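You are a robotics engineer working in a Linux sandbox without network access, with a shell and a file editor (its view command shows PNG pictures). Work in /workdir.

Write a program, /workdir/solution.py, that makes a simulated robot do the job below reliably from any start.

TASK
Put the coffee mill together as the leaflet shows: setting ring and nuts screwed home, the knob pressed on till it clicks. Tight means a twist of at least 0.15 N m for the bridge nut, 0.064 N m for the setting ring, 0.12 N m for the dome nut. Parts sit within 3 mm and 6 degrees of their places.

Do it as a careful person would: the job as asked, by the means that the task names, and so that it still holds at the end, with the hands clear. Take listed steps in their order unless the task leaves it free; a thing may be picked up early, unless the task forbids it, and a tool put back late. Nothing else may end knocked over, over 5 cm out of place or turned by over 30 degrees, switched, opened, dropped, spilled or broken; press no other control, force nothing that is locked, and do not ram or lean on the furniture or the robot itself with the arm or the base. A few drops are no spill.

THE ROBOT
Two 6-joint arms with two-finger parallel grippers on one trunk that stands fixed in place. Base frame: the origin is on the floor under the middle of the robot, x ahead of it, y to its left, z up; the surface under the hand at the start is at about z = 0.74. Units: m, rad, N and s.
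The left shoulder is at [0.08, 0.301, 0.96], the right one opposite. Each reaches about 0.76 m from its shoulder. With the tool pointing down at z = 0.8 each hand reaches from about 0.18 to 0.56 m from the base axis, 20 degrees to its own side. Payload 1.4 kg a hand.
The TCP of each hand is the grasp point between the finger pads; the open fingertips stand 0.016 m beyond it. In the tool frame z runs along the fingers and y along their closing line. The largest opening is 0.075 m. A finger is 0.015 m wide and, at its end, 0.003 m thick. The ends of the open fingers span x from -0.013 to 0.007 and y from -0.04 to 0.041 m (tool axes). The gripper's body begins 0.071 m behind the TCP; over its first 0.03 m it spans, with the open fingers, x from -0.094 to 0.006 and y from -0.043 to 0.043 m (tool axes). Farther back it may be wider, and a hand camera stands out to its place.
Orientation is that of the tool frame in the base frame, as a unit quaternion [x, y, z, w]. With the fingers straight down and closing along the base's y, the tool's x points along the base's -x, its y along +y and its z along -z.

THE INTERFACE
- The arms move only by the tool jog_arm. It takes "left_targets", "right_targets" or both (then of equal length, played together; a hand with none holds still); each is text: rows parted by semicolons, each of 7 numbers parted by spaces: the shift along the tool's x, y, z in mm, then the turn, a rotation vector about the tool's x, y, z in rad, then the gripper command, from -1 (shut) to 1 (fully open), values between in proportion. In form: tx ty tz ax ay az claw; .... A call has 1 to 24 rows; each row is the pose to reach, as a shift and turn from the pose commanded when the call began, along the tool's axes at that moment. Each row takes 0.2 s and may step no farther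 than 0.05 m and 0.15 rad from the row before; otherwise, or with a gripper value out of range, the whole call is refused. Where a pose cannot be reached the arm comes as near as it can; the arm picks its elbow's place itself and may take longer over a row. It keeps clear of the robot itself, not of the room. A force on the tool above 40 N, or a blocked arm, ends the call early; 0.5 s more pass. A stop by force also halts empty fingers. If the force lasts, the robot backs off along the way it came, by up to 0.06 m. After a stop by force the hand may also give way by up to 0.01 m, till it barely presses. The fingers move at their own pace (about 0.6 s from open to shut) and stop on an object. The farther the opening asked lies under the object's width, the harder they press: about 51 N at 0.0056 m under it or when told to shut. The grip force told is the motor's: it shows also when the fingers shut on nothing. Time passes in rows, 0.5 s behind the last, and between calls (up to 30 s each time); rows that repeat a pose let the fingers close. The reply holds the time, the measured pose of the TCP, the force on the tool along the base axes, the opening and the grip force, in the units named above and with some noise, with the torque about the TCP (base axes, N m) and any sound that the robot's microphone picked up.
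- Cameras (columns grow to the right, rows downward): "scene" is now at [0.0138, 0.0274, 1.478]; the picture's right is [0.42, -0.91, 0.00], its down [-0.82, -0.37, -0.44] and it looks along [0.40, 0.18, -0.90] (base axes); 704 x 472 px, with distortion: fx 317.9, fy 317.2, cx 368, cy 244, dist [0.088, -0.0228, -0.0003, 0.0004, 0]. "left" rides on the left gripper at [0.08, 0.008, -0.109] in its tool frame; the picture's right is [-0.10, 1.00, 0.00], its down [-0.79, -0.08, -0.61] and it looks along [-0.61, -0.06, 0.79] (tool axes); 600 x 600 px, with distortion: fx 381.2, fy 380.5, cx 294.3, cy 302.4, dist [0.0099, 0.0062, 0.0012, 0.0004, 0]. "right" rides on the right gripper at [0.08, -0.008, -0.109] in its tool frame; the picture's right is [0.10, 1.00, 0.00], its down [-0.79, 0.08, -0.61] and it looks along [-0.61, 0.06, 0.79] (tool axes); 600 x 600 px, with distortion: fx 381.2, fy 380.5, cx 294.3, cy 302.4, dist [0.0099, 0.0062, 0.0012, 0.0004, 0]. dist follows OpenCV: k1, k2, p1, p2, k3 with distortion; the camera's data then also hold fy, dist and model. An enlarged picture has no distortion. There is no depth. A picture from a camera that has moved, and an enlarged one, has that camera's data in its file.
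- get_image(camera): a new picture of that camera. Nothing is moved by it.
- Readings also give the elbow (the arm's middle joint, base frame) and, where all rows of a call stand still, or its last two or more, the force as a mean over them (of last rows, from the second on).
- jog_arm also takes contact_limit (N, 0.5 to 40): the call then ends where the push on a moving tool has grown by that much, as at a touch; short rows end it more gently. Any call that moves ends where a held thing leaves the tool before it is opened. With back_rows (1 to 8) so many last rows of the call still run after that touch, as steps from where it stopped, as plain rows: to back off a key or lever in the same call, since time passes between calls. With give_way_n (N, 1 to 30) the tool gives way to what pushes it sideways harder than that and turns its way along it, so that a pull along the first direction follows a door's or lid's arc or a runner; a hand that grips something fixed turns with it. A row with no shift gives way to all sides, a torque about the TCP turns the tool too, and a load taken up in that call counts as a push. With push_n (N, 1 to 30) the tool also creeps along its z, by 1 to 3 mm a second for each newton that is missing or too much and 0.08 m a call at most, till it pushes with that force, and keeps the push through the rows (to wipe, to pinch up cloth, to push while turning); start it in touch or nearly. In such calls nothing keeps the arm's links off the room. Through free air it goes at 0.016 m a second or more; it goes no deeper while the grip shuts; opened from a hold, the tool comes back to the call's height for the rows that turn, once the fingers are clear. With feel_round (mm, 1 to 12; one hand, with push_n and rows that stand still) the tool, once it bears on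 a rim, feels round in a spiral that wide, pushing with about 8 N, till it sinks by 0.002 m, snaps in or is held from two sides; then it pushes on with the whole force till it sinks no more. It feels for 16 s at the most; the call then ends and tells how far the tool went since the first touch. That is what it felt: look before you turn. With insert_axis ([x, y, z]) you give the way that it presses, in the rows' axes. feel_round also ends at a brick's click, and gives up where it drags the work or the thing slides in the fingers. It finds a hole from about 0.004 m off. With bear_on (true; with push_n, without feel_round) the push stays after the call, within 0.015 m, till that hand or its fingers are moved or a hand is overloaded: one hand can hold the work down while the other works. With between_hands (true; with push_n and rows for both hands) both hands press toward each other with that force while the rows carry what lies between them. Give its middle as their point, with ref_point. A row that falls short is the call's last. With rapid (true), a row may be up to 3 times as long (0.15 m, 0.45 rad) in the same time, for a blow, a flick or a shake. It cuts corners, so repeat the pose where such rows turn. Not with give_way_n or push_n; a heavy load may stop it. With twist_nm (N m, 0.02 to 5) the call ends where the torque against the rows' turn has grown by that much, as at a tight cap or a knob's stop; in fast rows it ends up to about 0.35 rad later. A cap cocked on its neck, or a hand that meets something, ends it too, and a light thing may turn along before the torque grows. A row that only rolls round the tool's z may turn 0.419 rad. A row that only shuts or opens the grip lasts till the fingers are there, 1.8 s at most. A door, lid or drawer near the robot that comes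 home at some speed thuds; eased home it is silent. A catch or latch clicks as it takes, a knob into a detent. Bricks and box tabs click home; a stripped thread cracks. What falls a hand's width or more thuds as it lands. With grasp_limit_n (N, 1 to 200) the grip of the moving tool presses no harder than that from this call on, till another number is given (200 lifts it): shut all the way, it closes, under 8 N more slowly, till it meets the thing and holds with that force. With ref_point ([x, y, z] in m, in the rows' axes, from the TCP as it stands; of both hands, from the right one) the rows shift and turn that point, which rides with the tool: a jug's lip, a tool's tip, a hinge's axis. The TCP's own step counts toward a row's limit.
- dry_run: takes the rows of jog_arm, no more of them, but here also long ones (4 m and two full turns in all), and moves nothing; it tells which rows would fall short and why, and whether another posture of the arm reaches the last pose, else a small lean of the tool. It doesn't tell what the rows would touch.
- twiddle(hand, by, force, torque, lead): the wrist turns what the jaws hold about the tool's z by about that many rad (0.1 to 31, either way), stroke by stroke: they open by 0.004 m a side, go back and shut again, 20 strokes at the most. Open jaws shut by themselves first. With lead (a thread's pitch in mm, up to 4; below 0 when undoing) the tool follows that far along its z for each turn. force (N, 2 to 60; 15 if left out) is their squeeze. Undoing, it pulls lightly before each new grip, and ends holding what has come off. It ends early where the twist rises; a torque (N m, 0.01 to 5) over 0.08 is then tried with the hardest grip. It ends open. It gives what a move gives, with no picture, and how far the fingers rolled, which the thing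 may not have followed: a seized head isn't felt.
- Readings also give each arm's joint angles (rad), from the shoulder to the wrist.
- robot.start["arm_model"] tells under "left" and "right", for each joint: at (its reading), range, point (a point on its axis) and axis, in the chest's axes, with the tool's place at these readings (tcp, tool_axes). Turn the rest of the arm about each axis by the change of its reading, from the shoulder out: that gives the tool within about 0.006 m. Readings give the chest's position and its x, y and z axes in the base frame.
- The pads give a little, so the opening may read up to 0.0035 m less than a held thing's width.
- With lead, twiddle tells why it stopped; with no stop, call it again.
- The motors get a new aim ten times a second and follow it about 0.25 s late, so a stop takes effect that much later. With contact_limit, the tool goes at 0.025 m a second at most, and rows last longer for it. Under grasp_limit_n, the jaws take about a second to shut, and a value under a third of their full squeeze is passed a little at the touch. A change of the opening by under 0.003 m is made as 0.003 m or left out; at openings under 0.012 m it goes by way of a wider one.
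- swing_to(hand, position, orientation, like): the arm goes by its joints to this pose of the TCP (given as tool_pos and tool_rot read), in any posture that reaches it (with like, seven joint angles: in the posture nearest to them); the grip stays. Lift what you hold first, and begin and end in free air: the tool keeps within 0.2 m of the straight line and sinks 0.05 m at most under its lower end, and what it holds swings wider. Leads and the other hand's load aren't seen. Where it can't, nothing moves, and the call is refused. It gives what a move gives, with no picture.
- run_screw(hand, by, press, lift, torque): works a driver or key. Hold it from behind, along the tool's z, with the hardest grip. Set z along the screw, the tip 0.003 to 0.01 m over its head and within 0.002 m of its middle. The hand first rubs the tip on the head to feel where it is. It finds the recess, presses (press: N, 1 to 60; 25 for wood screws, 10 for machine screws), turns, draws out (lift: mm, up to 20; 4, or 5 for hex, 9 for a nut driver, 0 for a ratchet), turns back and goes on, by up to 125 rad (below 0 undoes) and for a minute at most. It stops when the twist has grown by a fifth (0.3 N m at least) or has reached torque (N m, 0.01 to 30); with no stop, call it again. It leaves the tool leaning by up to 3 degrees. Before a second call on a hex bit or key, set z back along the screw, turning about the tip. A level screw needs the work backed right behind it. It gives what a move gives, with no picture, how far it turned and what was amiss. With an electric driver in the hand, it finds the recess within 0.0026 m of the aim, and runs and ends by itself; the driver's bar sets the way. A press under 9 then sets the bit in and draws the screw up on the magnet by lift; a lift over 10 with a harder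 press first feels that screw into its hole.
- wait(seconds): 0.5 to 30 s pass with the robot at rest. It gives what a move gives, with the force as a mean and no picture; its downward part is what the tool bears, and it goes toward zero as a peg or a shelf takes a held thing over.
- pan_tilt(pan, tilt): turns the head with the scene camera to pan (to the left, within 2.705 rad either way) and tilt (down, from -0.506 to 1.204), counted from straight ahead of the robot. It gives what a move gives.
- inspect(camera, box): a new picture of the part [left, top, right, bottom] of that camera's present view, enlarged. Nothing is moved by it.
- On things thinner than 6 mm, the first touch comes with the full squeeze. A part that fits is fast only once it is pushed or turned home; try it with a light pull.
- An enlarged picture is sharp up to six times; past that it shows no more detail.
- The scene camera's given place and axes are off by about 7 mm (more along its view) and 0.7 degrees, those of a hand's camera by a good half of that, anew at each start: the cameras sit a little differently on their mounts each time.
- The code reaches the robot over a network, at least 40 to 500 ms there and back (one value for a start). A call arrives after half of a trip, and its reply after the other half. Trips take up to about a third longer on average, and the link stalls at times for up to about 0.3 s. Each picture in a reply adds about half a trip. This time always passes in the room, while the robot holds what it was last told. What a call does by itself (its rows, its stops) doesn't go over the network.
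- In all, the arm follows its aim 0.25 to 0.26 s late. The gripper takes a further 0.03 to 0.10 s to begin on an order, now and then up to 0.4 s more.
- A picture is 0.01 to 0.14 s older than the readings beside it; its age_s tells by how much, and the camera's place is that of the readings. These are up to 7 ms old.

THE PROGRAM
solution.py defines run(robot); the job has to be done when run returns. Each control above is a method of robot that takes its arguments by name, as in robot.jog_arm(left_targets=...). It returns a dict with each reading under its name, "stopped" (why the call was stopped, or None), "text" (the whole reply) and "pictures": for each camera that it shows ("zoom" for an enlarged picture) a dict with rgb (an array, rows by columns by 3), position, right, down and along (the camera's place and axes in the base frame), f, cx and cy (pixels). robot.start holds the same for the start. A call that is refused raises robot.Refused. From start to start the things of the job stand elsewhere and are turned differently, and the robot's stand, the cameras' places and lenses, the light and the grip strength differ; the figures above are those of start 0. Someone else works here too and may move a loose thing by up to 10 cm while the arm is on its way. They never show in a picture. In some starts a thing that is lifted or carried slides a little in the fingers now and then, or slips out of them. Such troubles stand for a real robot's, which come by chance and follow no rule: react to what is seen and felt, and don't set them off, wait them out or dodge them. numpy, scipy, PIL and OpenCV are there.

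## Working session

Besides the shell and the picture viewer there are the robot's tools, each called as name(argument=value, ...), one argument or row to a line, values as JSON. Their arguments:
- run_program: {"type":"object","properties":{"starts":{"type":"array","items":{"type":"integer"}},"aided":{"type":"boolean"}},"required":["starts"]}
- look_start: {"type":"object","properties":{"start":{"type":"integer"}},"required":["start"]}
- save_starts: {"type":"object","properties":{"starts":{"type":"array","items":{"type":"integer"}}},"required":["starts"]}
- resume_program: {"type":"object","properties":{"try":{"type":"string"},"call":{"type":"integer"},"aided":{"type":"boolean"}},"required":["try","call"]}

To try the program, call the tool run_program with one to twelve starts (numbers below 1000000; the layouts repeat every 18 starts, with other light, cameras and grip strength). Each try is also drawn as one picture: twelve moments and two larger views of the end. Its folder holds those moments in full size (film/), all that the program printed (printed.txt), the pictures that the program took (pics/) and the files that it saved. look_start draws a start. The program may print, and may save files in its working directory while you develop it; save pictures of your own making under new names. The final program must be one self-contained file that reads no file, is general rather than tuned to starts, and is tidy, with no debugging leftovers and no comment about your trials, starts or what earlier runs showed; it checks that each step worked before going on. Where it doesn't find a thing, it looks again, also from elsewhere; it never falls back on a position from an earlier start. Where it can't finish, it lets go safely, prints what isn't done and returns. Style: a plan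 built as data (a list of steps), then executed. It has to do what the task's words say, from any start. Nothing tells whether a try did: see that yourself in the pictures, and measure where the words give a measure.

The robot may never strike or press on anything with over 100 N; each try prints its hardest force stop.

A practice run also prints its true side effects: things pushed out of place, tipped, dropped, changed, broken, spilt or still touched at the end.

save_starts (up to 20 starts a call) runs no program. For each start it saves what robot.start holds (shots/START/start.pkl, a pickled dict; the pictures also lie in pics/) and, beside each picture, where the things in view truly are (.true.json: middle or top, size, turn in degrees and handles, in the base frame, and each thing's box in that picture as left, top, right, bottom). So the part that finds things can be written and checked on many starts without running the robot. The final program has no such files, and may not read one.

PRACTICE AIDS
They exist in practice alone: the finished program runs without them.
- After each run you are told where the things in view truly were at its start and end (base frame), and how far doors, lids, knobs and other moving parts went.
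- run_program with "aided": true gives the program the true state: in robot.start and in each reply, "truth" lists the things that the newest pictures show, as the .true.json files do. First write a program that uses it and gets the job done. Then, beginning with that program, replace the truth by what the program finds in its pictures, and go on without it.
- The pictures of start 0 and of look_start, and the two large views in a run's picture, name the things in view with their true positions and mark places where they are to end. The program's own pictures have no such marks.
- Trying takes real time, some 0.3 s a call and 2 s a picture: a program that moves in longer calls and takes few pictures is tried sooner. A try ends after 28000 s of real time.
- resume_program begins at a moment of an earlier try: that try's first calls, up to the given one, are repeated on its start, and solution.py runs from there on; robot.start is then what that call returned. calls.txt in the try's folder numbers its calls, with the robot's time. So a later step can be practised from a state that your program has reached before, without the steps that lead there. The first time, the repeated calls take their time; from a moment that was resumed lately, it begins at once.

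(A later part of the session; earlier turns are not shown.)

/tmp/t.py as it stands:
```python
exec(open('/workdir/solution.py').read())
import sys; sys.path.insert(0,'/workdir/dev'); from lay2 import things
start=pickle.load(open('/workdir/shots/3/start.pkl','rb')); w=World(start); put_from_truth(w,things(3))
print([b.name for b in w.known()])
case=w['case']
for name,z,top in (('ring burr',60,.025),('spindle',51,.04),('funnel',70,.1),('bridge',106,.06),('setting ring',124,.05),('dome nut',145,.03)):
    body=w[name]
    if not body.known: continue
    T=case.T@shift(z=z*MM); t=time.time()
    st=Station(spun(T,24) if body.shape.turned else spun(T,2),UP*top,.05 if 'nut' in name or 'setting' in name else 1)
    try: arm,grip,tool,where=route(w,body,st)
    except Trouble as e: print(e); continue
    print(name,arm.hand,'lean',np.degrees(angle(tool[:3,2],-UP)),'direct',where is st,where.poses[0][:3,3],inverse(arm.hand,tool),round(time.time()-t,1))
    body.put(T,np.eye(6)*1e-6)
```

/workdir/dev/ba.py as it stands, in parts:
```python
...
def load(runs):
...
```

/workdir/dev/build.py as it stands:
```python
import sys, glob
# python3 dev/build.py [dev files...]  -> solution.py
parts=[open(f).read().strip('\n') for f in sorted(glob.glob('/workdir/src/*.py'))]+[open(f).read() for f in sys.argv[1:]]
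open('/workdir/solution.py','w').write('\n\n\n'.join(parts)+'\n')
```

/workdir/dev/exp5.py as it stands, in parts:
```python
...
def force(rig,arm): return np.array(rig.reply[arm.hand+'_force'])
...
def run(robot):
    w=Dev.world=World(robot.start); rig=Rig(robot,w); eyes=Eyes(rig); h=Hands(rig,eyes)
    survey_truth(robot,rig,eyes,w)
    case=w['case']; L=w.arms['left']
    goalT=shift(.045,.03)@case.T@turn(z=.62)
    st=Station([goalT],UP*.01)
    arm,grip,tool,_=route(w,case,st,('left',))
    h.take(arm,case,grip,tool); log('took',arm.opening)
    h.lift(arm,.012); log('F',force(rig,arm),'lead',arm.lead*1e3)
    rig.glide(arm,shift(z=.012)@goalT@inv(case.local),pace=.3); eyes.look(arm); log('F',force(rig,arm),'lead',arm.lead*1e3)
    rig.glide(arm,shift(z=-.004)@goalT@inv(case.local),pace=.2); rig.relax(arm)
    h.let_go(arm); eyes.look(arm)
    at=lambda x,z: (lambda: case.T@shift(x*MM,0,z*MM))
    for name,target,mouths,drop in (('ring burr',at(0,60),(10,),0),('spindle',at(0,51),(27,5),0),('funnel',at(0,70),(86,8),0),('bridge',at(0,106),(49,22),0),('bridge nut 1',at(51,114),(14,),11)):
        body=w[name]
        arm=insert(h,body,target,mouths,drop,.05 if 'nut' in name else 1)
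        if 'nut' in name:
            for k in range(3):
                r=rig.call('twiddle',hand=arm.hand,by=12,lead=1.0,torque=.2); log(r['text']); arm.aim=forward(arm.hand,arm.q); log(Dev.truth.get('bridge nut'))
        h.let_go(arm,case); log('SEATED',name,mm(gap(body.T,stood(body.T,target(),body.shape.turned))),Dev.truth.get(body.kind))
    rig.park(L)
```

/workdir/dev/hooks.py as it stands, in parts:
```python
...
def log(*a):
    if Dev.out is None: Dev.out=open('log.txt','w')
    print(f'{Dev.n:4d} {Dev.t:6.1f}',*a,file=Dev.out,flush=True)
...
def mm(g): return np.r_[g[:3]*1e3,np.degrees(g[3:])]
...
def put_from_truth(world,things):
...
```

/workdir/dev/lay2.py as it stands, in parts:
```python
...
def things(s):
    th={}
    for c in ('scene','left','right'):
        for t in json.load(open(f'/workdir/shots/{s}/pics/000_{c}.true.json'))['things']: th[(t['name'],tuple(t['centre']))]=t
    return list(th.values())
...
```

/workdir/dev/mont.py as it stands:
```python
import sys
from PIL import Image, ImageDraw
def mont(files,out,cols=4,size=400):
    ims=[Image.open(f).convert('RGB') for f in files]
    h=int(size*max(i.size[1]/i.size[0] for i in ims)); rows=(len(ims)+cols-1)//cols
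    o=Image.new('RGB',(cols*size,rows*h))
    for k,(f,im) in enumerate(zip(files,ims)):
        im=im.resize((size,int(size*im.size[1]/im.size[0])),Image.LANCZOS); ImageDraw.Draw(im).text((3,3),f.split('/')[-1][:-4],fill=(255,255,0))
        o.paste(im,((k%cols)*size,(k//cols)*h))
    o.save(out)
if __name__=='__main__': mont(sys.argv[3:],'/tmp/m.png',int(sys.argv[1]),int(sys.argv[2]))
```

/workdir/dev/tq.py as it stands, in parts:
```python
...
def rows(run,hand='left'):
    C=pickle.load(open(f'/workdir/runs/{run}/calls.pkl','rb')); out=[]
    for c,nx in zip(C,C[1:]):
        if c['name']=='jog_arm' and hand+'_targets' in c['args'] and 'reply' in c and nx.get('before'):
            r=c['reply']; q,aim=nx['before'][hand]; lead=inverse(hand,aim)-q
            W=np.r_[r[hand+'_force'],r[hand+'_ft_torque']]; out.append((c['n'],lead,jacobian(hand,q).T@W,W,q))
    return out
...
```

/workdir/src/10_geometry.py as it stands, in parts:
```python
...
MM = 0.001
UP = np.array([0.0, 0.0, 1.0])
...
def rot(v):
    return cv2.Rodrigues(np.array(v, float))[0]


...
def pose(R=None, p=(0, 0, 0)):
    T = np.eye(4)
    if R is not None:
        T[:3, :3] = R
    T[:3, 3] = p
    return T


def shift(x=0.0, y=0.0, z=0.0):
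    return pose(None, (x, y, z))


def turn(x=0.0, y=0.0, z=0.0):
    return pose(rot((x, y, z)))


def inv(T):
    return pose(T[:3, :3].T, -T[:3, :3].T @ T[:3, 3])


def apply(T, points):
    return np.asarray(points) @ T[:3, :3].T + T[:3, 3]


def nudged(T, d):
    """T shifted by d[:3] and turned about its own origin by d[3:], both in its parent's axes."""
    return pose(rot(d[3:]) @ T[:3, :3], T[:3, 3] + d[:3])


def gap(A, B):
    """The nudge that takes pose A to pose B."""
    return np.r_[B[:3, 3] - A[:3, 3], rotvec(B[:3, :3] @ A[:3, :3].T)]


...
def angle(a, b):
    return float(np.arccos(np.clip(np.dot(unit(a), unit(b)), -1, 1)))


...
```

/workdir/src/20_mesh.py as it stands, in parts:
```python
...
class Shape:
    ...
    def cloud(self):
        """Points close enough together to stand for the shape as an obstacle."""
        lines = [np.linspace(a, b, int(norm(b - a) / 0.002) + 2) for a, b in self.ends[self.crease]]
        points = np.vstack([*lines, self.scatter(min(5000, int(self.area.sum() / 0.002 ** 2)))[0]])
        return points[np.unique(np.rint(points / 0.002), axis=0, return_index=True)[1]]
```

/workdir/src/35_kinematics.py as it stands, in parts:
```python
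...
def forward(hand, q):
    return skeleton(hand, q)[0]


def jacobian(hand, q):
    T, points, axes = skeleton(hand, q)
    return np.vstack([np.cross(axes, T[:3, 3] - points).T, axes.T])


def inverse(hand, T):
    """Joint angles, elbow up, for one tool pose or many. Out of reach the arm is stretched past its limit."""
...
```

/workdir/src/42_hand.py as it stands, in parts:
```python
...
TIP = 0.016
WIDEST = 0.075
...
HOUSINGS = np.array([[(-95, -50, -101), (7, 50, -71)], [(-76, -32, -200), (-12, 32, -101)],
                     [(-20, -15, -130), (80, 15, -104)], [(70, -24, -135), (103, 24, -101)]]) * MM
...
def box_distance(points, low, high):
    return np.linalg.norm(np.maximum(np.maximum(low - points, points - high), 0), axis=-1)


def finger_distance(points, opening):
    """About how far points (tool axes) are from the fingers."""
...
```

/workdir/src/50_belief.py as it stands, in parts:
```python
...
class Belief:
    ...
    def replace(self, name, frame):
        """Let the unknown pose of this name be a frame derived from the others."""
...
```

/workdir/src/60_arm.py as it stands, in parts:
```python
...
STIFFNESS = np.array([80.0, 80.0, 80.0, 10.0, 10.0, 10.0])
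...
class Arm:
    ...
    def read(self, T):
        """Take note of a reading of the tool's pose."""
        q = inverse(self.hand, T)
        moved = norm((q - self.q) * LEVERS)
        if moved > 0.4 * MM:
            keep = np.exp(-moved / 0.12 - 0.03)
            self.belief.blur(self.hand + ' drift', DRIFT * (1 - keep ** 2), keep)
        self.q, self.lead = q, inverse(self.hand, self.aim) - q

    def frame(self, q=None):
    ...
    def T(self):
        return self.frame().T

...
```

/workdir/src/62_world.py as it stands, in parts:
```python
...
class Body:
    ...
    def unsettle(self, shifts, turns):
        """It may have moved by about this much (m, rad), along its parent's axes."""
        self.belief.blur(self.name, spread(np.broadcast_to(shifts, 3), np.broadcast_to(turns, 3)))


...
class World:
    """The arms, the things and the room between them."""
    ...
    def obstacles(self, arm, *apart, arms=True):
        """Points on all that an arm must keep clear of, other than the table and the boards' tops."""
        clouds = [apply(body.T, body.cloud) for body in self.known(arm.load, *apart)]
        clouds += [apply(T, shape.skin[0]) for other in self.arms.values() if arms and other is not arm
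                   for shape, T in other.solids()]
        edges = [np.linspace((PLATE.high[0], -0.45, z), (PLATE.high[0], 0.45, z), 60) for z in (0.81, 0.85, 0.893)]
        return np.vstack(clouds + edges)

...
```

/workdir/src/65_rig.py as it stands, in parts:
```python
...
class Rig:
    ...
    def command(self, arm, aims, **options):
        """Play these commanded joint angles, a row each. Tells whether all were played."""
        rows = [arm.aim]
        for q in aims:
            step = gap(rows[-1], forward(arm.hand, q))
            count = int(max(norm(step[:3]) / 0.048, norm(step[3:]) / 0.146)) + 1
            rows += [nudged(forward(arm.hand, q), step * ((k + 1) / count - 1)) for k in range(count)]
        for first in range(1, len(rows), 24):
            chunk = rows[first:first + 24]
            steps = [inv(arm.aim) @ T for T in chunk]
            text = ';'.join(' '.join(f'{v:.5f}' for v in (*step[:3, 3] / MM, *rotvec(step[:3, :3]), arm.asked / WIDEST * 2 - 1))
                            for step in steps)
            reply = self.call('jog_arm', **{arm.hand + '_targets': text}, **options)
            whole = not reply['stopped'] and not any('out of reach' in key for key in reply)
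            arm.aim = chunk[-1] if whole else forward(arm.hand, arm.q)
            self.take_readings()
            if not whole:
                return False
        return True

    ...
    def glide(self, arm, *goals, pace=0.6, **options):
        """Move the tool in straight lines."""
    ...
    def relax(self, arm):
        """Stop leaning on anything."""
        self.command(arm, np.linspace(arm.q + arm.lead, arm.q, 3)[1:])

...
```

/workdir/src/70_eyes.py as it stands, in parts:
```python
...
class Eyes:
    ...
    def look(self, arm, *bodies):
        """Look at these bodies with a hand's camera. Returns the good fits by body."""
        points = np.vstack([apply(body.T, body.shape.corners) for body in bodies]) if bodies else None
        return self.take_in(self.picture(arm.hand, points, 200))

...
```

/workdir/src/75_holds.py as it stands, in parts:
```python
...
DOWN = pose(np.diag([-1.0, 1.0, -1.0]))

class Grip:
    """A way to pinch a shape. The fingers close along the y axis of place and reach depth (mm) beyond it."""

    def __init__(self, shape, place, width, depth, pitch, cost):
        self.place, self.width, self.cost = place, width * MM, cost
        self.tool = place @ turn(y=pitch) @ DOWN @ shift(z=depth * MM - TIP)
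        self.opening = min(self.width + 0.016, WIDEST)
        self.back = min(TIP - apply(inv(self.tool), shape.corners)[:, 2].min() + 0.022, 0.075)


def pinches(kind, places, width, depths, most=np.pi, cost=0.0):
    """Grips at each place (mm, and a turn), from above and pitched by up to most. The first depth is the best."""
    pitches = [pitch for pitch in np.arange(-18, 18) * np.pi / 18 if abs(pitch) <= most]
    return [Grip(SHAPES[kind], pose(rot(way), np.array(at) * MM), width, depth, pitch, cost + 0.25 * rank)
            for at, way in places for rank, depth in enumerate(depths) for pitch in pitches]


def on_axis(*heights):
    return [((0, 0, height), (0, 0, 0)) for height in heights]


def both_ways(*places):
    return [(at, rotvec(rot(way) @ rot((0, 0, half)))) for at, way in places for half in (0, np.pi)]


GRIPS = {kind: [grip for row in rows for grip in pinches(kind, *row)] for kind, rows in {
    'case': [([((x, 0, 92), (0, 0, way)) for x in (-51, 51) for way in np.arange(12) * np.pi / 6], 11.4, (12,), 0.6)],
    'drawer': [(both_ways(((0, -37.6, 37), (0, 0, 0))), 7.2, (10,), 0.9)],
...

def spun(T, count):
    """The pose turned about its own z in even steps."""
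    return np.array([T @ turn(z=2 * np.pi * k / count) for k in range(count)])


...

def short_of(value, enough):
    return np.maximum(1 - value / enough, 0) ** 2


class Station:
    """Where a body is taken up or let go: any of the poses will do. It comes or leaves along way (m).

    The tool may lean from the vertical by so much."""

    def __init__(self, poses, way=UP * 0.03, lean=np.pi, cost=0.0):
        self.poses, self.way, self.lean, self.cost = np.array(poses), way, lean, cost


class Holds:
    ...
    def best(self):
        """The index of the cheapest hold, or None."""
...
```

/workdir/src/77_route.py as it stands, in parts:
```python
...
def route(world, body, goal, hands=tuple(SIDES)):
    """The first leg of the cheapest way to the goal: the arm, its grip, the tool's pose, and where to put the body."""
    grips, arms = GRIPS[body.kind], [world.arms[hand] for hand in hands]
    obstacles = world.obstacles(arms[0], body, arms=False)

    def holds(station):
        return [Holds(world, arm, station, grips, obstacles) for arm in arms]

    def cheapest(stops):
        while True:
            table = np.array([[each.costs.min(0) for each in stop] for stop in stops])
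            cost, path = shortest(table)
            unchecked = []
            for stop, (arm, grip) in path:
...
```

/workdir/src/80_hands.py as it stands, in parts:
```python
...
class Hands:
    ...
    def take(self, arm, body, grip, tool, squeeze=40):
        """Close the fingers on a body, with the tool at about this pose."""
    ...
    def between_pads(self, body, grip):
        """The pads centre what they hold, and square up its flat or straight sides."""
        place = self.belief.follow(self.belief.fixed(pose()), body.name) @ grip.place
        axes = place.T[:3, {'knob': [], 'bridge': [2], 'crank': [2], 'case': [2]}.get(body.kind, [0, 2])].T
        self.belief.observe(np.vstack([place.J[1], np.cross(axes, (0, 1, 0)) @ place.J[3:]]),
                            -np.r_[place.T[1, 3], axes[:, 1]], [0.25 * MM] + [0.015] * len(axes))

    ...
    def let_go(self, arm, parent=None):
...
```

View /workdir/runs/011_start3/ov/0055.jpg

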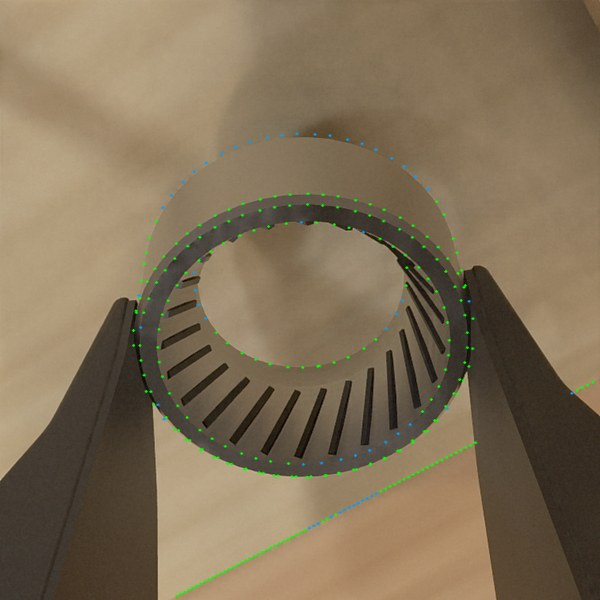

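```bash
cd /workdir && python3 - <<'E'
s=open('src/60_arm.py').read()
s=s.replace('''        self.q, self.lead = q, inverse(self.hand, self.aim) - q
''','''        self.q, self.lead = q, inverse(self.hand, self.aim) - q - self.sag(q)

    def sag(self, q):
        """How much farther the joints must be told to go to bear the load."""
        if not self.load:
            return np.zeros(6)
        mass, middle = MASSES.get(self.load.kind, (0.02, (0, 0, 0)))
        lever = forward(self.hand, q)[:3, :3] @ apply(self.load.local, np.array(middle) * MM)
        return jacobian(self.hand, q).T @ np.r_[UP, np.cross(lever, UP)] * mass * 9.81 / STIFFNESS
''')
open('src/60_arm.py','w').write(s)
s=open('src/65_rig.py').read()
s=s.replace('''            step = gap(rows[-1], forward(arm.hand, q))
''','''            aim = forward(arm.hand, q + arm.sag(q))
            step = gap(rows[-1], aim)
''').replace("nudged(forward(arm.hand, q), step * ((k + 1) / count - 1))","nudged(aim, step * ((k + 1) / count - 1))")
s=s.replace("arm.aim = chunk[-1] if whole else forward(arm.hand, arm.q)","arm.aim = chunk[-1] if whole else forward(arm.hand, arm.q + arm.sag(arm.q))")
open('src/65_rig.py','w').write(s)
s=open('src/40_shapes.py').read()
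s+='''# What the heavier things weigh in the hand (kg), and where (mm). The case is never lifted.
MASSES = {'case': (0.0, (0, 0, 0)), 'drawer': (0.08, (0, 0, 15)), 'ring burr': (0.08, (0, 0, 8)), 'spindle': (0.08, (0, 0, 27)),
          'funnel': (0.08, (0, 0, 20)), 'bridge': (0.1, (0, 0, 4)), 'setting ring': (0.06, (0, 0, 4)),
          'crank': (0.05, (27, 0, 7))}
'''
open('src/40_shapes.py','w').write(s)
s=open('src/75_holds.py').read()
s=s.replace("""[([((x, 0, 92), (0, 0, way)) for x in (-51, 51) for way in np.arange(12) * np.pi / 6], 11.4, (12,), 0.6)]""","""[(both_ways(*(((0, y, 66), (0, 0, 0)) for y in (-41.6, 41.6))), 40.5, (4,), 0.8)]""")
s=s.replace("self.opening = min(self.width + 0.016, WIDEST)","self.opening = min(self.width + 0.014, WIDEST)")
s=s.replace("self.back = min(TIP - apply(inv(self.tool), shape.corners)[:, 2].min() + 0.022, 0.075)","self.back = min(TIP - apply(inv(self.tool), shape.corners)[:, 2].min() + 0.022, 0.065)")
open('src/75_holds.py','w').write(s)
s=open('src/77_route.py').read()
s=s.replace("obstacles = world.obstacles(arms[0], body, arms=False)","obstacles = world.obstacles(arms[0], body, arms=False)\n    if body.kind == 'case':\n        obstacles = np.vstack([obstacles, apply(body.T, body.cloud[body.cloud[:, 2] > 0.072])])")
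open('src/77_route.py','w').write(s)
s=open('src/80_hands.py').read()
s=s.replace(", 'case': [2]}","}")
open('src/80_hands.py','w').write(s)
s=open('dev/exp5.py').read()
a=s.index("    goalT=shift"); b=s.index("    at=lambda")
s=s[:a]+'''    goalT=shift(.055,.01)@case.T@turn(z=.62)
    st=Station([goalT],UP*.01)
    arm,grip,tool,_=route(w,case,st,('left',))
    h.take(arm,case,grip,tool); log('took',arm.opening)
    rig.glide(arm,goalT@inv(case.local),pace=.3); case.unsettle(.001,.01); eyes.look(arm); log('F',force(rig,arm),'lead',arm.lead*1e3,mm(gap(case.T,goalT)))
    rig.relax(arm)
    h.let_go(arm); eyes.look(arm)
'''+s[b:]
open('dev/exp5.py','w').write(s)
E
cat >> /tmp/t.py <<'E'
w=World(start); put_from_truth(w,things(3)); case=w['case']
goalT=shift(.055,.01)@case.T@turn(z=.62)
arm,grip,tool,_=route(w,case,Station([goalT],UP*.01),('left',)); print(inverse('left',tool),np.degrees(angle(tool[:3,2],-UP)))
E
python3 dev/build.py dev/hooks.py dev/exp5.py && python3 /tmp/t.py
```

```text
['case', 'drawer', 'ring burr', 'spindle', 'funnel', 'bridge', 'bush', 'bridge nut 1', 'thrust washer', 'setting ring', 'lock washer', 'crank', 'dome nut', 'knob', 'left board', 'right board']
ring burr left lean 0.00011459665254114654 direct True [0.36 0.1  0.8 ] [-0.06  0.79  1.56  0.79 -0.    0.51] 0.8
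spindle left lean 0.00011459347208369784 direct True [0.36 0.1  0.79] [-0.24  0.32  2.09  0.73 -0.    1.65] 0.0
funnel left lean 30.653242039692408 direct True [0.36 0.1  0.81] [ 0.68  0.77  1.71  1.2   0.02 -1.6 ] 0.0
bridge left lean 0.00011459665254114654 direct True [0.36 0.1  0.85] [-0.3   0.24  2.5   0.4  -0.    1.34] 0.0
setting ring right lean 0.00011459665254114654 direct False [ 0.45 -0.03  0.74] [ 0.17  1.23  0.77  1.13 -0.   -1.03] 0.4
dome nut right lean 10.000000000649905 direct False [ 0.28 -0.09  0.75] [ 0.76  0.39  2.39  0.52  0.09 -0.52] 1.1
[-0.55  0.61  1.67  0.76  0.14  0.91] 10.000000000649868
```

```bash
cd /workdir && python3 - <<'E'
s=open('src/75_holds.py').read()
a=s.index("class Grip:"); b=s.index("def on_axis")
s=s[:a]+'''class Grip:
    """A way to pinch a body. The fingers close along the y axis of place and reach depth (mm) beyond it."""

    def __init__(self, body, place, width, depth, pitch, cost):
        self.place, self.width = place, width * MM
        self.tool = place @ turn(y=pitch) @ DOWN @ shift(z=depth * MM - TIP)
        self.opening = min(self.width + 0.014, WIDEST)
        points = apply(inv(self.tool), body.cloud)
        self.back = min(TIP - points[:, 2].min() + 0.022, 0.065)
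        self.room = min(finger_distance(points, self.opening).min(), *(box_distance(points, *box).min() / 3 for box in HOUSINGS))
        self.cost = cost + 2 * short_of(self.room, 0.005)


def short_of(value, enough):
    return np.maximum(1 - value / enough, 0) ** 2


def grips_for(body):
    """Grips at each of a body's places, from above and pitched by up to the most. The first depth is the best."""
    grips = [Grip(body, pose(rot(way), np.array(at) * MM), width, depth, pitch, cost + 0.25 * rank)
             for places, width, depths, most, cost in PINCHES[body.kind] for at, way in places
             for rank, depth in enumerate(depths) for pitch in np.radians(np.arange(-180, 180, 10)) if abs(pitch) <= most]
    return [grip for grip in grips if grip.room > 0.001]


'''+s[b:]
a=s.index("GRIPS = {"); b=s.index("def spun")
s=s[:a]+'''# Where each thing is pinched: places (point and turn), width and depths in mm, the most pitch, and a cost.
PINCHES = {
    'case': [(both_ways(*(((0, y, 66), (0, 0, 0)) for y in (-41.6, 41.6))), 40.5, (4,), 0.8, 0)],
    'drawer': [(both_ways(((0, -37.6, 37), (0, 0, 0))), 7.2, (10,), 0.9, 0)],
    'ring burr': [(on_axis(14.5), 43.8, (3.5,), 4, 0), (on_axis(12), 43.8, (5,), 4, 0.6)],
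    'spindle': [(on_axis(76), 7.8, (14, 4), 4, 0)],
    'funnel': [(both_ways(((0, 37.0, 30), (-0.535, 0, 0))), 2.0, (9,), 0.9, 0)],
    'bridge': [(both_ways(((0, 0, 4), (0, 0, 0))), 31.7, (6, 3), 0.9, 0)],
    'bush': [(on_axis(11), 21.8, (3.5,), 4, 0)],
    'bridge nut': [(on_axis(6.5), 19.2, (4.8, 3), 4, 0)],
    'thrust washer': [(on_axis(1), 28.0, (3.5, 0.8), 0.9, 0)],
    'setting ring': [(on_axis(5), 35.0, (3.5,), 4, 0)],
    'lock washer': [(on_axis(1), 23.8, (3.0, 0.8), 0.9, 0)],
    'crank': [(both_ways(((0, 0, 5.5), (0, 0, 0))), 23.6, (4.0,), 0.9, 0)],
    'dome nut': [(on_axis(7.5), 17.2, (5, 3), 4, 0)],
    'knob': [(on_axis(22), 27.2, (7, 4), 4, 0)],
}


'''+s[b:]
s=s.replace('''def short_of(value, enough):
    return np.maximum(1 - value / enough, 0) ** 2


class Station''','class Station')
open('src/75_holds.py','w').write(s)
s=open('src/77_route.py').read()
s=s.replace("\n    if body.kind == 'case':\n        obstacles = np.vstack([obstacles, apply(body.T, body.cloud[body.cloud[:, 2] > 0.072])])","").replace("GRIPS[body.kind]","grips_for(body)")
open('src/77_route.py','w').write(s)
E
python3 dev/build.py dev/hooks.py dev/exp5.py && python3 /tmp/t.py
```

```text
['case', 'drawer', 'ring burr', 'spindle', 'funnel', 'bridge', 'bush', 'bridge nut 1', 'thrust washer', 'setting ring', 'lock washer', 'crank', 'dome nut', 'knob', 'left board', 'right board']
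ring burr left lean 0.00011459665254114654 direct True [0.36 0.1  0.8 ] [-0.06  0.79  1.56  0.79 -0.    0.51] 0.8
spindle left lean 0.00011459347208369784 direct True [0.36 0.1  0.79] [-0.24  0.32  2.09  0.73 -0.    1.65] 0.0
funnel left lean 32.09166509546577 direct True [0.36 0.1  0.81] [ 0.01  0.43  2.26  0.52 -0.56 -0.41] 0.1
bridge left lean 0.00011459665254114654 direct True [0.36 0.1  0.85] [-0.3   0.24  2.5   0.4  -0.    1.34] 0.0
setting ring right lean 0.00011459665254114654 direct False [ 0.45 -0.03  0.74] [ 0.17  1.23  0.77  1.13 -0.   -1.03] 0.4
dome nut right lean 10.000000000649905 direct False [ 0.28 -0.09  0.75] [ 0.76  0.39  2.39  0.52  0.09 -0.52] 1.1
[-0.63  0.31  2.14  0.45  0.26  0.8 ] 20.000000000314866
```

run_program(
  starts=[3],
  aided=true,
)

```text
start 3: the program ran to its end; ended at 34 s after 35 calls; force stops 0; side effects: none; picture: runs/012_start3/film.png
truly, at the start (base frame, m): mill case middle [0.362, 0.096, 0.804], turned -84.0 degrees; grounds drawer middle [0.429, 0.395, 0.772], turned -94.0 degrees; ring burr middle [0.446, 0.298, 0.759], turned -78.0 degrees; burr spindle middle [0.377, 0.269, 0.802], turned -108.0 degrees; mill funnel middle [0.278, 0.413, 0.768], turned -94.0 degrees; bearing bridge middle [0.286, 0.274, 0.763], turned -94.0 degrees; spindle bush middle [0.494, -0.133, 0.757], turned 25.0 degrees; thrust washer middle [0.447, -0.186, 0.76], turned -90.0 degrees; lock washer middle [0.359, -0.108, 0.76], turned -90.0 degrees; mill crank middle [0.359, -0.225, 0.772], turned -90.0 degrees; bridge nut middle [0.212, 0.175, 0.745], turned -21.0 degrees; setting ring middle [0.553, -0.252, 0.744], turned 69.0 degrees; dome nut middle [0.222, -0.197, 0.758], turned 149.0 degrees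; crank knob middle [0.267, -0.24, 0.767], turned -90.0 degrees; crank parts board middle [0.355, -0.2, 0.752], turned -90.0 degrees; burr parts board middle [0.356, 0.332, 0.749], turned -94.0 degrees
truly, at the end (base frame, m): mill case middle [0.362, 0.096, 0.804], turned -84.0 degrees; grounds drawer middle [0.429, 0.395, 0.772], turned -94.0 degrees; ring burr middle [0.446, 0.298, 0.759], turned -78.0 degrees; burr spindle middle [0.377, 0.269, 0.802], turned -108.0 degrees; mill funnel middle [0.278, 0.413, 0.768], turned -94.0 degrees; bearing bridge middle [0.286, 0.274, 0.763], turned -94.0 degrees; spindle bush middle [0.494, -0.133, 0.757], turned 25.0 degrees; thrust washer middle [0.447, -0.186, 0.76], turned -90.0 degrees; lock washer middle [0.359, -0.108, 0.76], turned -90.0 degrees; mill crank middle [0.359, -0.225, 0.772], turned -90.0 degrees; bridge nut middle [0.207, 0.473, 0.749], turned 85.0 degrees; bridge nut middle [0.212, 0.175, 0.745], turned -21.0 degrees; setting ring middle [0.553, -0.252, 0.744], turned 69.0 degrees; dome nut middle [0.222, -0.197, 0.758], turned 149.0 degrees; crank knob middle [0.267, -0.24, 0.767], turned -90.0 degrees; burr parts board middle [0.356, 0.332, 0.749], turned -94.0 degrees
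^^^^^^^^^
  File "solution.py", line 1508, in take
    raise Lost(f'the fingers did not close on the {body.name} as they should')
<run_path>.Lost: the fingers did not close on the case as they should

35 cpu 2 t 33.7
```

```bash
cd /workdir && cut -c1-170 runs/012_start3/log.txt | grep -v '+ [lr][a-z]* board' | head -22; python3 - <<'E'
import pickle
C=pickle.load(open('/workdir/runs/012_start3/calls.pkl','rb'))
for c in C[-5:]: print(c['n'],c['name'],c['reply'].get('left_width'),c['reply'].get('left_grasp_force'))
E
python3 dev/mont.py 2 500 $(ls runs/012_start3/ov/*.jpg | tail -2)
```

```text
   1    0.0 fingers left q0.68 [ 3.44 -3.45 -5.06 -0.16  0.16  0.24]
   3    2.6 fingers right q0.70 [ 0.71  0.36 -3.31  0.34 -0.06 -0.23]
  21   17.5    look left f381
  21   17.5       + case           n116 q0.73 s 0.8 mv [-0.4  5.8  7.5 -1.  -0.4  1. ] err -0.3 -0.2 -0.0 tilt 0.0/0 yaw 0.1
  21   17.5       + crank          n110 q0.75 s 0.4 mv [ 0.2 -1.   0.4  0.2  0.1 -0. ] err 0.0 0.4 -0.0 tilt 0.0/0 yaw 0.0
  21   17.5       + knob           n 48 q0.77 s 0.1 mv [ 0.6  0.5  1.5  0.   0.1 -0. ] err 0.3 -0.3 -0.0 tilt 0.0/0
  21   17.5       - bush           n 64 q0.14 s 3.0 mv [ 2.6 -2.5 -3.2 -0.   0.2 -0.2] err 0.0 0.0 0.0 tilt 0.0/0
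  21   17.5       + lock washer    n 58 q0.71 s 0.1 mv [-0.2 -0.2  0.8  0.1  0.  -0. ] err -0.2 0.3 -0.0 tilt 0.0/0
  23   18.8    look left f561
  23   18.8       + case           n115 q0.69 s 0.2 mv [ 0.1 -0.1  0.2 -0.1  0.1 -0. ] err -0.2 -0.5 0.1 tilt 0.0/0 yaw 0.0
  23   18.8       + crank          n166 q0.77 s 0.1 mv [ 0.1 -0.1 -0.3 -0.   0.1  0. ] err -0.2 0.5 -0.0 tilt 0.0/0 yaw 0.0
  23   18.8       + knob           n 75 q0.92 s 0.1 mv [-0.2 -0.1 -0.   0.  -0.   0. ] err 0.3 -0.3 -0.0 tilt 0.0/0
  23   18.8       + bush           n 44 q0.82 s 0.0 mv [-0.4  0.   0.2 -0.  -0.  -0. ] err -0.4 -0.1 -0.0 tilt 0.0/0
  23   18.8       + lock washer    n 86 q0.67 s 0.3 mv [-0.1 -0.1  1.2  0.1  0.   0. ] err -0.3 0.4 -0.1 tilt 0.0/0
  25   20.5    look left f534
  25   20.5       + case           n108 q0.73 s 0.5 mv [-0.2 -0.   0.6 -0.1 -0.   0.1] err -0.1 -0.5 0.1 tilt 0.0/0 yaw 0.0
  25   20.5       + crank          n159 q0.76 s 0.2 mv [-0.4  0.2 -0.1 -0.1 -0.   0.1] err -0.1 0.3 -0.0 tilt 0.0/0 yaw 0.0
  25   20.5       + knob           n 73 q0.93 s 0.1 mv [-0.2  0.   0.  -0.  -0.   0. ] err 0.3 -0.5 0.0 tilt 0.0/0
  25   20.5       + bush           n 37 q0.68 s 0.0 mv [-0.2 -0.  -0.2 -0.   0.   0. ] err -0.4 0.1 -0.0 tilt 0.0/0
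  25   20.5       + lock washer    n 84 q0.70 s 0.0 mv [ 0.1 -0.   0.9  0.1  0.   0. ] err -0.2 0.5 -0.1 tilt 0.0/0
  25   20.5    settle True 0 [-0.4 -0.7 -0.4 -0.1 -0.2  0.2] -> [-0.4 -0.7 -0.4 -0.1 -0.2  0.2]
  27   23.6    look left f436
31 jog_arm 0.0549 0.1
32 jog_arm 0.0549 0.0
33 jog_arm 0.0448 33.6
34 jog_arm 0.0546 0.1
35 jog_arm 0.0546 0.2
```

View /tmp/m.png

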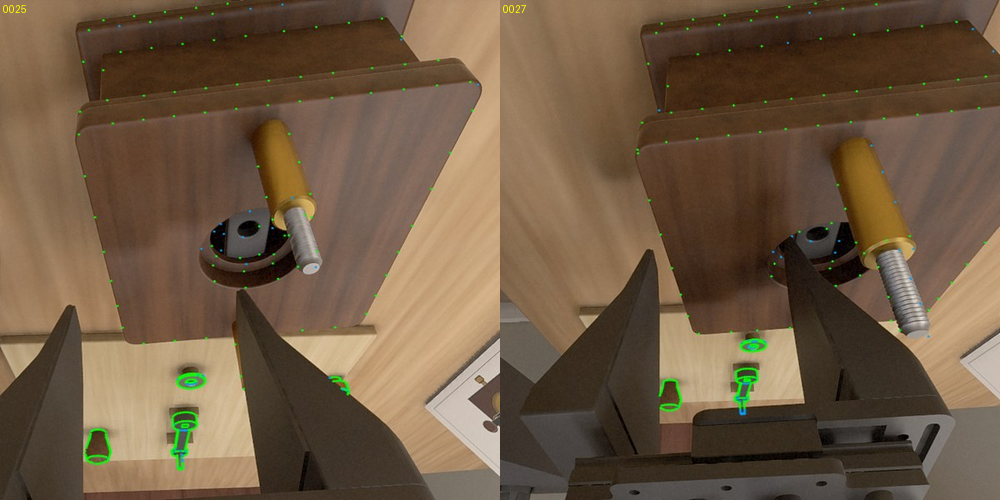

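```bash
cd /workdir && sed -i 's/for y in (-41.6, 41.6))), 40.5/for y in (-40, 40))), 43.8/' src/75_holds.py && sed -i 's/self.opening = min(self.width + 0.014, WIDEST)/self.opening = min(self.width + 0.014, WIDEST)/' src/75_holds.py && python3 dev/build.py dev/hooks.py dev/exp5.py && python3 /tmp/t.py | tail -1
cat > dev/lg.sh <<'E'
#!/bin/bash
# lg.sh run from to [all] : log without the per-body lines unless all
f=$(ls -d /workdir/runs/$1*/ | tail -1)log.txt
awk -v a=$2 -v b=$3 '($1+0>=a && $1+0<=b) || $1!~/^[0-9]+$/' $f | if [ -z "$4" ]; then grep -v '^ *[0-9]* *[0-9.]*       + \|look [lrs]'; else grep -E "$4"; fi | cut -c1-${W:-190} | sed 's/  */ /g'
E
chmod +x dev/lg.sh
```

```text
[-0.7   0.41  1.99  0.62  0.12  0.76] 10.000000000649868
```

run_program(
  starts=[3],
  aided=true,
)

```text
start 3: the program ran to its end; ended at 279 s after 241 calls; force stops 0; side effects: none; picture: runs/013_start3/film.png
truly, at the start (base frame, m): mill case middle [0.362, 0.096, 0.804], turned -84.0 degrees; grounds drawer middle [0.429, 0.395, 0.772], turned -94.0 degrees; ring burr middle [0.446, 0.298, 0.759], turned -78.0 degrees; burr spindle middle [0.377, 0.269, 0.802], turned -108.0 degrees; mill funnel middle [0.278, 0.413, 0.768], turned -94.0 degrees; bearing bridge middle [0.286, 0.274, 0.763], turned -94.0 degrees; spindle bush middle [0.494, -0.133, 0.757], turned 25.0 degrees; thrust washer middle [0.447, -0.186, 0.76], turned -90.0 degrees; lock washer middle [0.359, -0.108, 0.76], turned -90.0 degrees; mill crank middle [0.359, -0.225, 0.772], turned -90.0 degrees; bridge nut middle [0.212, 0.175, 0.745], turned -21.0 degrees; setting ring middle [0.553, -0.252, 0.744], turned 69.0 degrees; dome nut middle [0.222, -0.197, 0.758],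 turned 149.0 degrees; crank knob middle [0.267, -0.24, 0.767], turned -90.0 degrees; crank parts board middle [0.355, -0.2, 0.752], turned -90.0 degrees; burr parts board middle [0.356, 0.332, 0.749], turned -94.0 degrees
truly, at the end (base frame, m): mill case middle [0.399, 0.079, 0.804], turned -52.0 degrees; grounds drawer middle [0.429, 0.395, 0.772], turned -94.0 degrees; ring burr middle [0.4, 0.078, 0.811], turned -82.0 degrees; burr spindle middle [0.399, 0.079, 0.845], turned 23.0 degrees; mill funnel middle [0.399, 0.078, 0.83], turned -167.0 degrees; bearing bridge middle [0.399, 0.079, 0.852], turned -52.0 degrees; spindle bush middle [0.494, -0.133, 0.757], turned 25.0 degrees; thrust washer middle [0.447, -0.186, 0.76], turned -90.0 degrees; lock washer middle [0.359, -0.108, 0.76], turned -90.0 degrees; mill crank middle [0.359, -0.225, 0.772], turned -90.0 degrees; bridge nut middle [0.212, 0.175, 0.745], turned -21.0 degrees; setting ring middle [0.553, -0.252, 0.744], turned 69.0 degrees; dome nut middle [0.222, -0.197, 0.758], turned 149.0 degrees; crank knob middle [0.267, -0.24, 0.767], turned -90.0 degrees; burr parts board middle [0.356, 0.332, 0.749], turned -94.0 degrees; crank parts board middle [0.355, -0.2, 0.752], turned -90.0 degrees
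^^^^^^^^^^^^^^^^^^^^^^^^^^^^^^^^^^^^^^^^^^^^^^^^^^^^^^
  File "solution.py", line 648, in follow
    frame = parent @ self.values[name]
                     ~~~~~~~~~~~^^^^^^
KeyError: 'bridge nut 1'

241 cpu 17 t 279.0
```

```bash
cd /workdir && dev/lg.sh 013 28 300 | grep -v 'settle' | head -90
```

```text
 35 32.8 took 0.0448
 37 36.9 F [-9.5 1.1 3.3] lead [ 27.99 22.24 -3.65 -10.1 -73.83 -11.91] [18.57 27.07 -4.97 2.68 -2.83 2.88]
 42 41.8 ROUTE ring burr left lean 0.00011459665254114654 direct True [-0.06 0.79 1.56 0.79 -0. 0.51]
 58 59.9 took 0.0434 35.8 inhand [ 1.08 -0.03 1.03 0.06 0.31 -0.01]
 60 61.7 inhand [ 0.87 -0.05 0.84 0.02 0.24 -0.01]
 65 73.7 mouth 10 [-0.06 -1.2 -0.99 -0.14 0.05 0. ] sd [0.25 0.14 0.43]
 71 78.5 mouth 10 [ 0.21 -0.01 0.79 -0.05 -0.19 0. ] sd [0.25 0.12 0.39]
 72 80.5 passed 10 [ 0.4 -0.36 1.16 0.26 0.09 -0. ] lead [ 1.98 13.46 -5.15 6.19 -7.66 5.77] F [ 1.1 -1.2 1. ]
 73 82.0 down [ 0.56 0.78 -0.63 0.19 -0.01 -0. ] lead [ -0.02 17.4 9.2 -10.5 -8.54 -5.36] F [ 1.3 -0.1 3.7]
 77 85.5 SEATED ring burr [ 0.7 -0.5 -1.37 -0.08 -0.23 0. ] [{'name': 'ring burr', 'centre': [0.399, 0.079, 0.811], 'size': [0.044, 0.044, 0.018], 'yaw': -81.0, 'tilt': 0, 'foot_top_z
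 77 85.5 ROUTE spindle left lean 0.004981026235333261 direct True [-0.23 0.32 2.09 0.73 -0. 1.65]
 87 100.5 took 0.007 42.9 inhand [ 0.57 0.27 -0.7 -0.2 -0.09 0. ]
 89 102.4 inhand [ 0.07 0.23 -0.69 0.01 0.01 0. ]
 94 116.0 mouth 27 [-0.81 -1.02 -0.83 0.1 -0.03 -0. ] sd [0.14 0.23 0.59]
 102 122.6 mouth 27 [-0.11 1.95 0.02 0.21 -0.01 -0. ] sd [0.11 0.21 0.54]
 110 129.2 mouth 27 [ 0.77 -0.34 -0.9 0.18 -0.33 0. ] sd [0.1 0.2 0.52]
 112 132.2 passed 27 [ 0.22 -0.72 0.07 -0.21 0.11 0. ] lead [-3.14 12.45 4.91 -4.47 7.36 -6.12] F [ 2.9 -1.5 -0.1]
 114 133.8 mouth 5 [ 0.65 -0.13 -1.17 -0.1 0.02 0. ] sd [0.11 0.2 0.52]
 117 136.0 mouth 5 [ 0.53 1.17 0.06 0.19 -0.08 -0. ] sd [0.1 0.2 0.49]
 125 142.8 mouth 5 [-0.37 0.72 -1.8 0.19 0.32 -0. ] sd [0.1 0.2 0.48]
 130 148.6 passed 5 [ 0.61 -0.67 -0.02 -0.12 -0.14 0. ] lead [ 2.33 -13.87 8.76 -9.03 5.91 5.72] F [ 3.4 -2.6 -0.7]
 131 149.9 down [ 0.5 -0.31 -0.99 -0.07 -0.04 0. ] lead [ 2.96 13.2 13.42 -16.16 6.01 6.36] F [ 2.1 -0.6 3.3]
 132 149.9 - ring burr n178 q0.30 s 3.3 mv [-0.3 -0.2 0.4 0.1 -0.3 -0.2] err -1.5 1.0 0.8 tilt 0.2/0
 135 154.2 SEATED spindle [ 0.14 -0.34 -0.47 0.08 -0.19 0. ] [{'name': 'burr spindle', 'centre': [0.399, 0.079, 0.845], 'size': [0.027, 0.027, 0.104], 'yaw': 23.0, 'tilt': 0, 'foot_top_z
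 135 154.2 ROUTE funnel left lean 32.100192542267344 direct True [ 0.01 0.42 2.26 0.52 -0.56 -0.41]
 145 168.1 took 0.0032 33.2 inhand [ 0.37 -0.12 -2.32 0.13 0.3 -0.03]
 147 170.0 - funnel n180 q0.23 s28.0 mv [1.9 1.2 0.3 3.2 0.7 3. ] err -4.3 -4.1 -5.3 tilt 0.2/10
 147 170.0 inhand [ 0.37 -0.12 -2.32 0.13 0.3 -0.03]
 150 179.3 - funnel n179 q0.30 s24.6 mv [ 0.8 1.3 0.1 3.6 -1.5 1.1] err -6.3 1.1 -5.5 tilt 0.7/10
 152 181.2 - funnel n184 q0.27 s21.3 mv [2. 0.3 0.2 3.5 0.3 2.8] err -6.5 0.3 -5.7 tilt 0.5/10
 152 181.2 mouth 86 [ 0.63 0.48 -0.15 0.22 -0.35 -0. ] sd [0.57 0.67 0.64]
 156 184.2 - funnel n180 q0.24 s25.7 mv [ 2.1 -0.1 0.7 4. 0.3 3.1] err -5.7 0.8 -6.0 tilt 0.1/10
 156 184.2 mouth 86 [ 0.29 -0.02 0.74 0.01 -0.02 -0. ] sd [0.58 0.68 0.65]
 157 186.3 passed 86 [-0.23 1.06 0.01 0.35 0.06 -0. ] lead [-3.24 11.42 6.39 -0.2 -0.12 -7.54] F [-0.3 1.7 0.5]
 159 189.2 - funnel n175 q0.28 s19.6 mv [ 0.5 0.1 1.1 3.8 -0.9 2. ] err -7.3 0.6 -5.1 tilt 0.4/10
 159 189.2 mouth 8 [ 0.09 1.23 -1.68 0.36 0.12 -0. ] sd [0.55 0.66 0.62]
 167 195.8 - funnel n166 q0.31 s24.6 mv [1.3 1. 0.7 3.5 0. 2.7] err -6.3 1.3 -4.4 tilt 0.3/11
 167 195.8 mouth 8 [ 1.41 0.5 1.84 -0.57 -0.3 0. ] sd [0.56 0.67 0.62]
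 175 202.4 - funnel n169 q0.28 s26.1 mv [ 1. 0.3 1.5 3.9 -0.4 2.7] err -6.9 0.7 -5.5 tilt 0.2/10
 175 202.4 mouth 8 [ 1.36 0. 0.28 0.02 -0.22 0. ] sd [0.56 0.67 0.61]
 183 210.8 passed 8 [ 1.41 -0.56 -2.97 0.12 -0.22 -0. ] lead [ -2.38 18.75 -7.64 -14.91 -10.05 -1.95] F [-3.5 4. 0.6]
 184 212.5 down [ 1.37 -0.81 -6.8 -0.19 0.07 0. ] lead [ -0.95 28.04 15.18 -32.64 -2.79 -0.28] F [-0.8 0.2 3.7]
 185 212.5 - funnel n163 q0.20 s13.1 mv [0.9 0.8 1.1 1.8 0.6 2. ] err -5.3 2.1 -5.2 tilt 0.2/11
 188 216.2 SEATED funnel [ 1.02 -0.01 -1.06 -0.02 -0.64 0. ] [{'name': 'mill funnel', 'centre': [0.399, 0.078, 0.83], 'size': [0.084, 0.084, 0.036], 'yaw': -167.0, 'tilt': 0, 'foot_top_z'
 188 216.2 ROUTE bridge left lean 9.99807165744462 direct True [-0.17 0.2 2.52 0.39 0.17 1.46]
 205 238.0 took 0.0311 32.9 inhand [ 0.08 0.02 0.06 -0.02 -0.25 0.02]
 207 240.1 inhand [ 0.38 0.13 -0.18 0.16 -0.21 0.17]
 212 249.9 mouth 49 [ 0.43 -0.91 -1.17 -0.04 0.05 -0.28] sd [0.29 0.19 0.42]
 220 256.7 mouth 49 [-0.64 1.51 0.32 0.17 0.23 -0.03] sd [0.26 0.15 0.37]
 224 259.8 mouth 49 [ 0.58 0.65 0.29 -0.09 0.03 -0.01] sd [0.24 0.14 0.34]
 227 263.9 passed 49 [ 1.47 -0.2 -1.22 0.03 -0.3 -0.08] lead [ 2.62 9.04 9.72 -13.24 2.77 8.12] F [ 0. -1.5 1. ]
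 229 265.8 mouth 22 [ 0.86 -1.27 -1.79 -0.33 -0.37 -0.13] sd [0.23 0.12 0.31]
 235 270.9 mouth 22 [-0.19 -0.02 -0.07 -0.05 0.18 0.13] sd [0.21 0.1 0.28]
 236 273.0 passed 22 [-0.16 0.05 -1.19 0.08 0.18 0.14] lead [-3.43 12.93 6.48 -4.22 5.17 -6.37] F [ 0.3 -0.3 0.8]
 237 275.3 down [ 0.97 -0.62 -0.7 0.06 0.12 0.16] lead [-2.37 21.57 3.67 -8.46 5.42 -8. ] F [0.9 0.7 1.6]
 241 279.0 SEATED bridge [ 0.98 -0.85 -1.28 -0.54 -0.19 0.34] [{'name': 'bearing bridge', 'centre': [0.399, 0.079, 0.852], 'size': [0.124, 0.032, 0.008], 'yaw': -52.0, 'tilt': 0, 'foot_top
 241 279.0 Traceback (most recent call last):
 File "solution.py", line 1637, in run
 try: f(Spy(robot))
 ~^^^^^^^^^^^^
 File "solution.py", line 1703, in run
 arm=insert(h,body,target,mouths,drop,.05 if 'nut' in name else 1)
 File "solution.py", line 1666, in insert
 arm,grip,tool,where=route(w,body,st,('left',))
 ~~~~~^^^^^^^^^^^^^^^^^^^^^
 File "solution.py", line 1436, in route
 stops = [holds(Station(spun(levelled(body.T), 24) if body.shape.turned else [body.T])), holds(goal)]
 ^^^^^^
 File "solution.py", line 904, in T
 return self.frame().T
 ~~~~~~~~~~^^
 File "solution.py", line 900, in frame
 return self.belief.follow(self.parent.frame() if self.parent else self.belief.fixed(pose()), self.name)
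 ~~~~~~~~~~~~~~~~~~^^^^^^^^^^^^^^^^^^^^^^^^^^^^^^^^^^^^^^^^^^^^^^^^^^^^^^^^^^^^^^^^^^^^^^^^^^^^^^
 File "solution.py", line 648, in follow
 frame = parent @ self.values[name]
 ~~~~~~~~~~~^^^^^^
KeyError: 'bridge nut 1'

 241 279.0 cpu 17 t 279.0
```

```bash
cd /workdir && python3 dev/mont.py 3 500 runs/013_start3/ov/{0077,0135,0147,0185,0188,0241}.jpg
```

```text
(no output)
```

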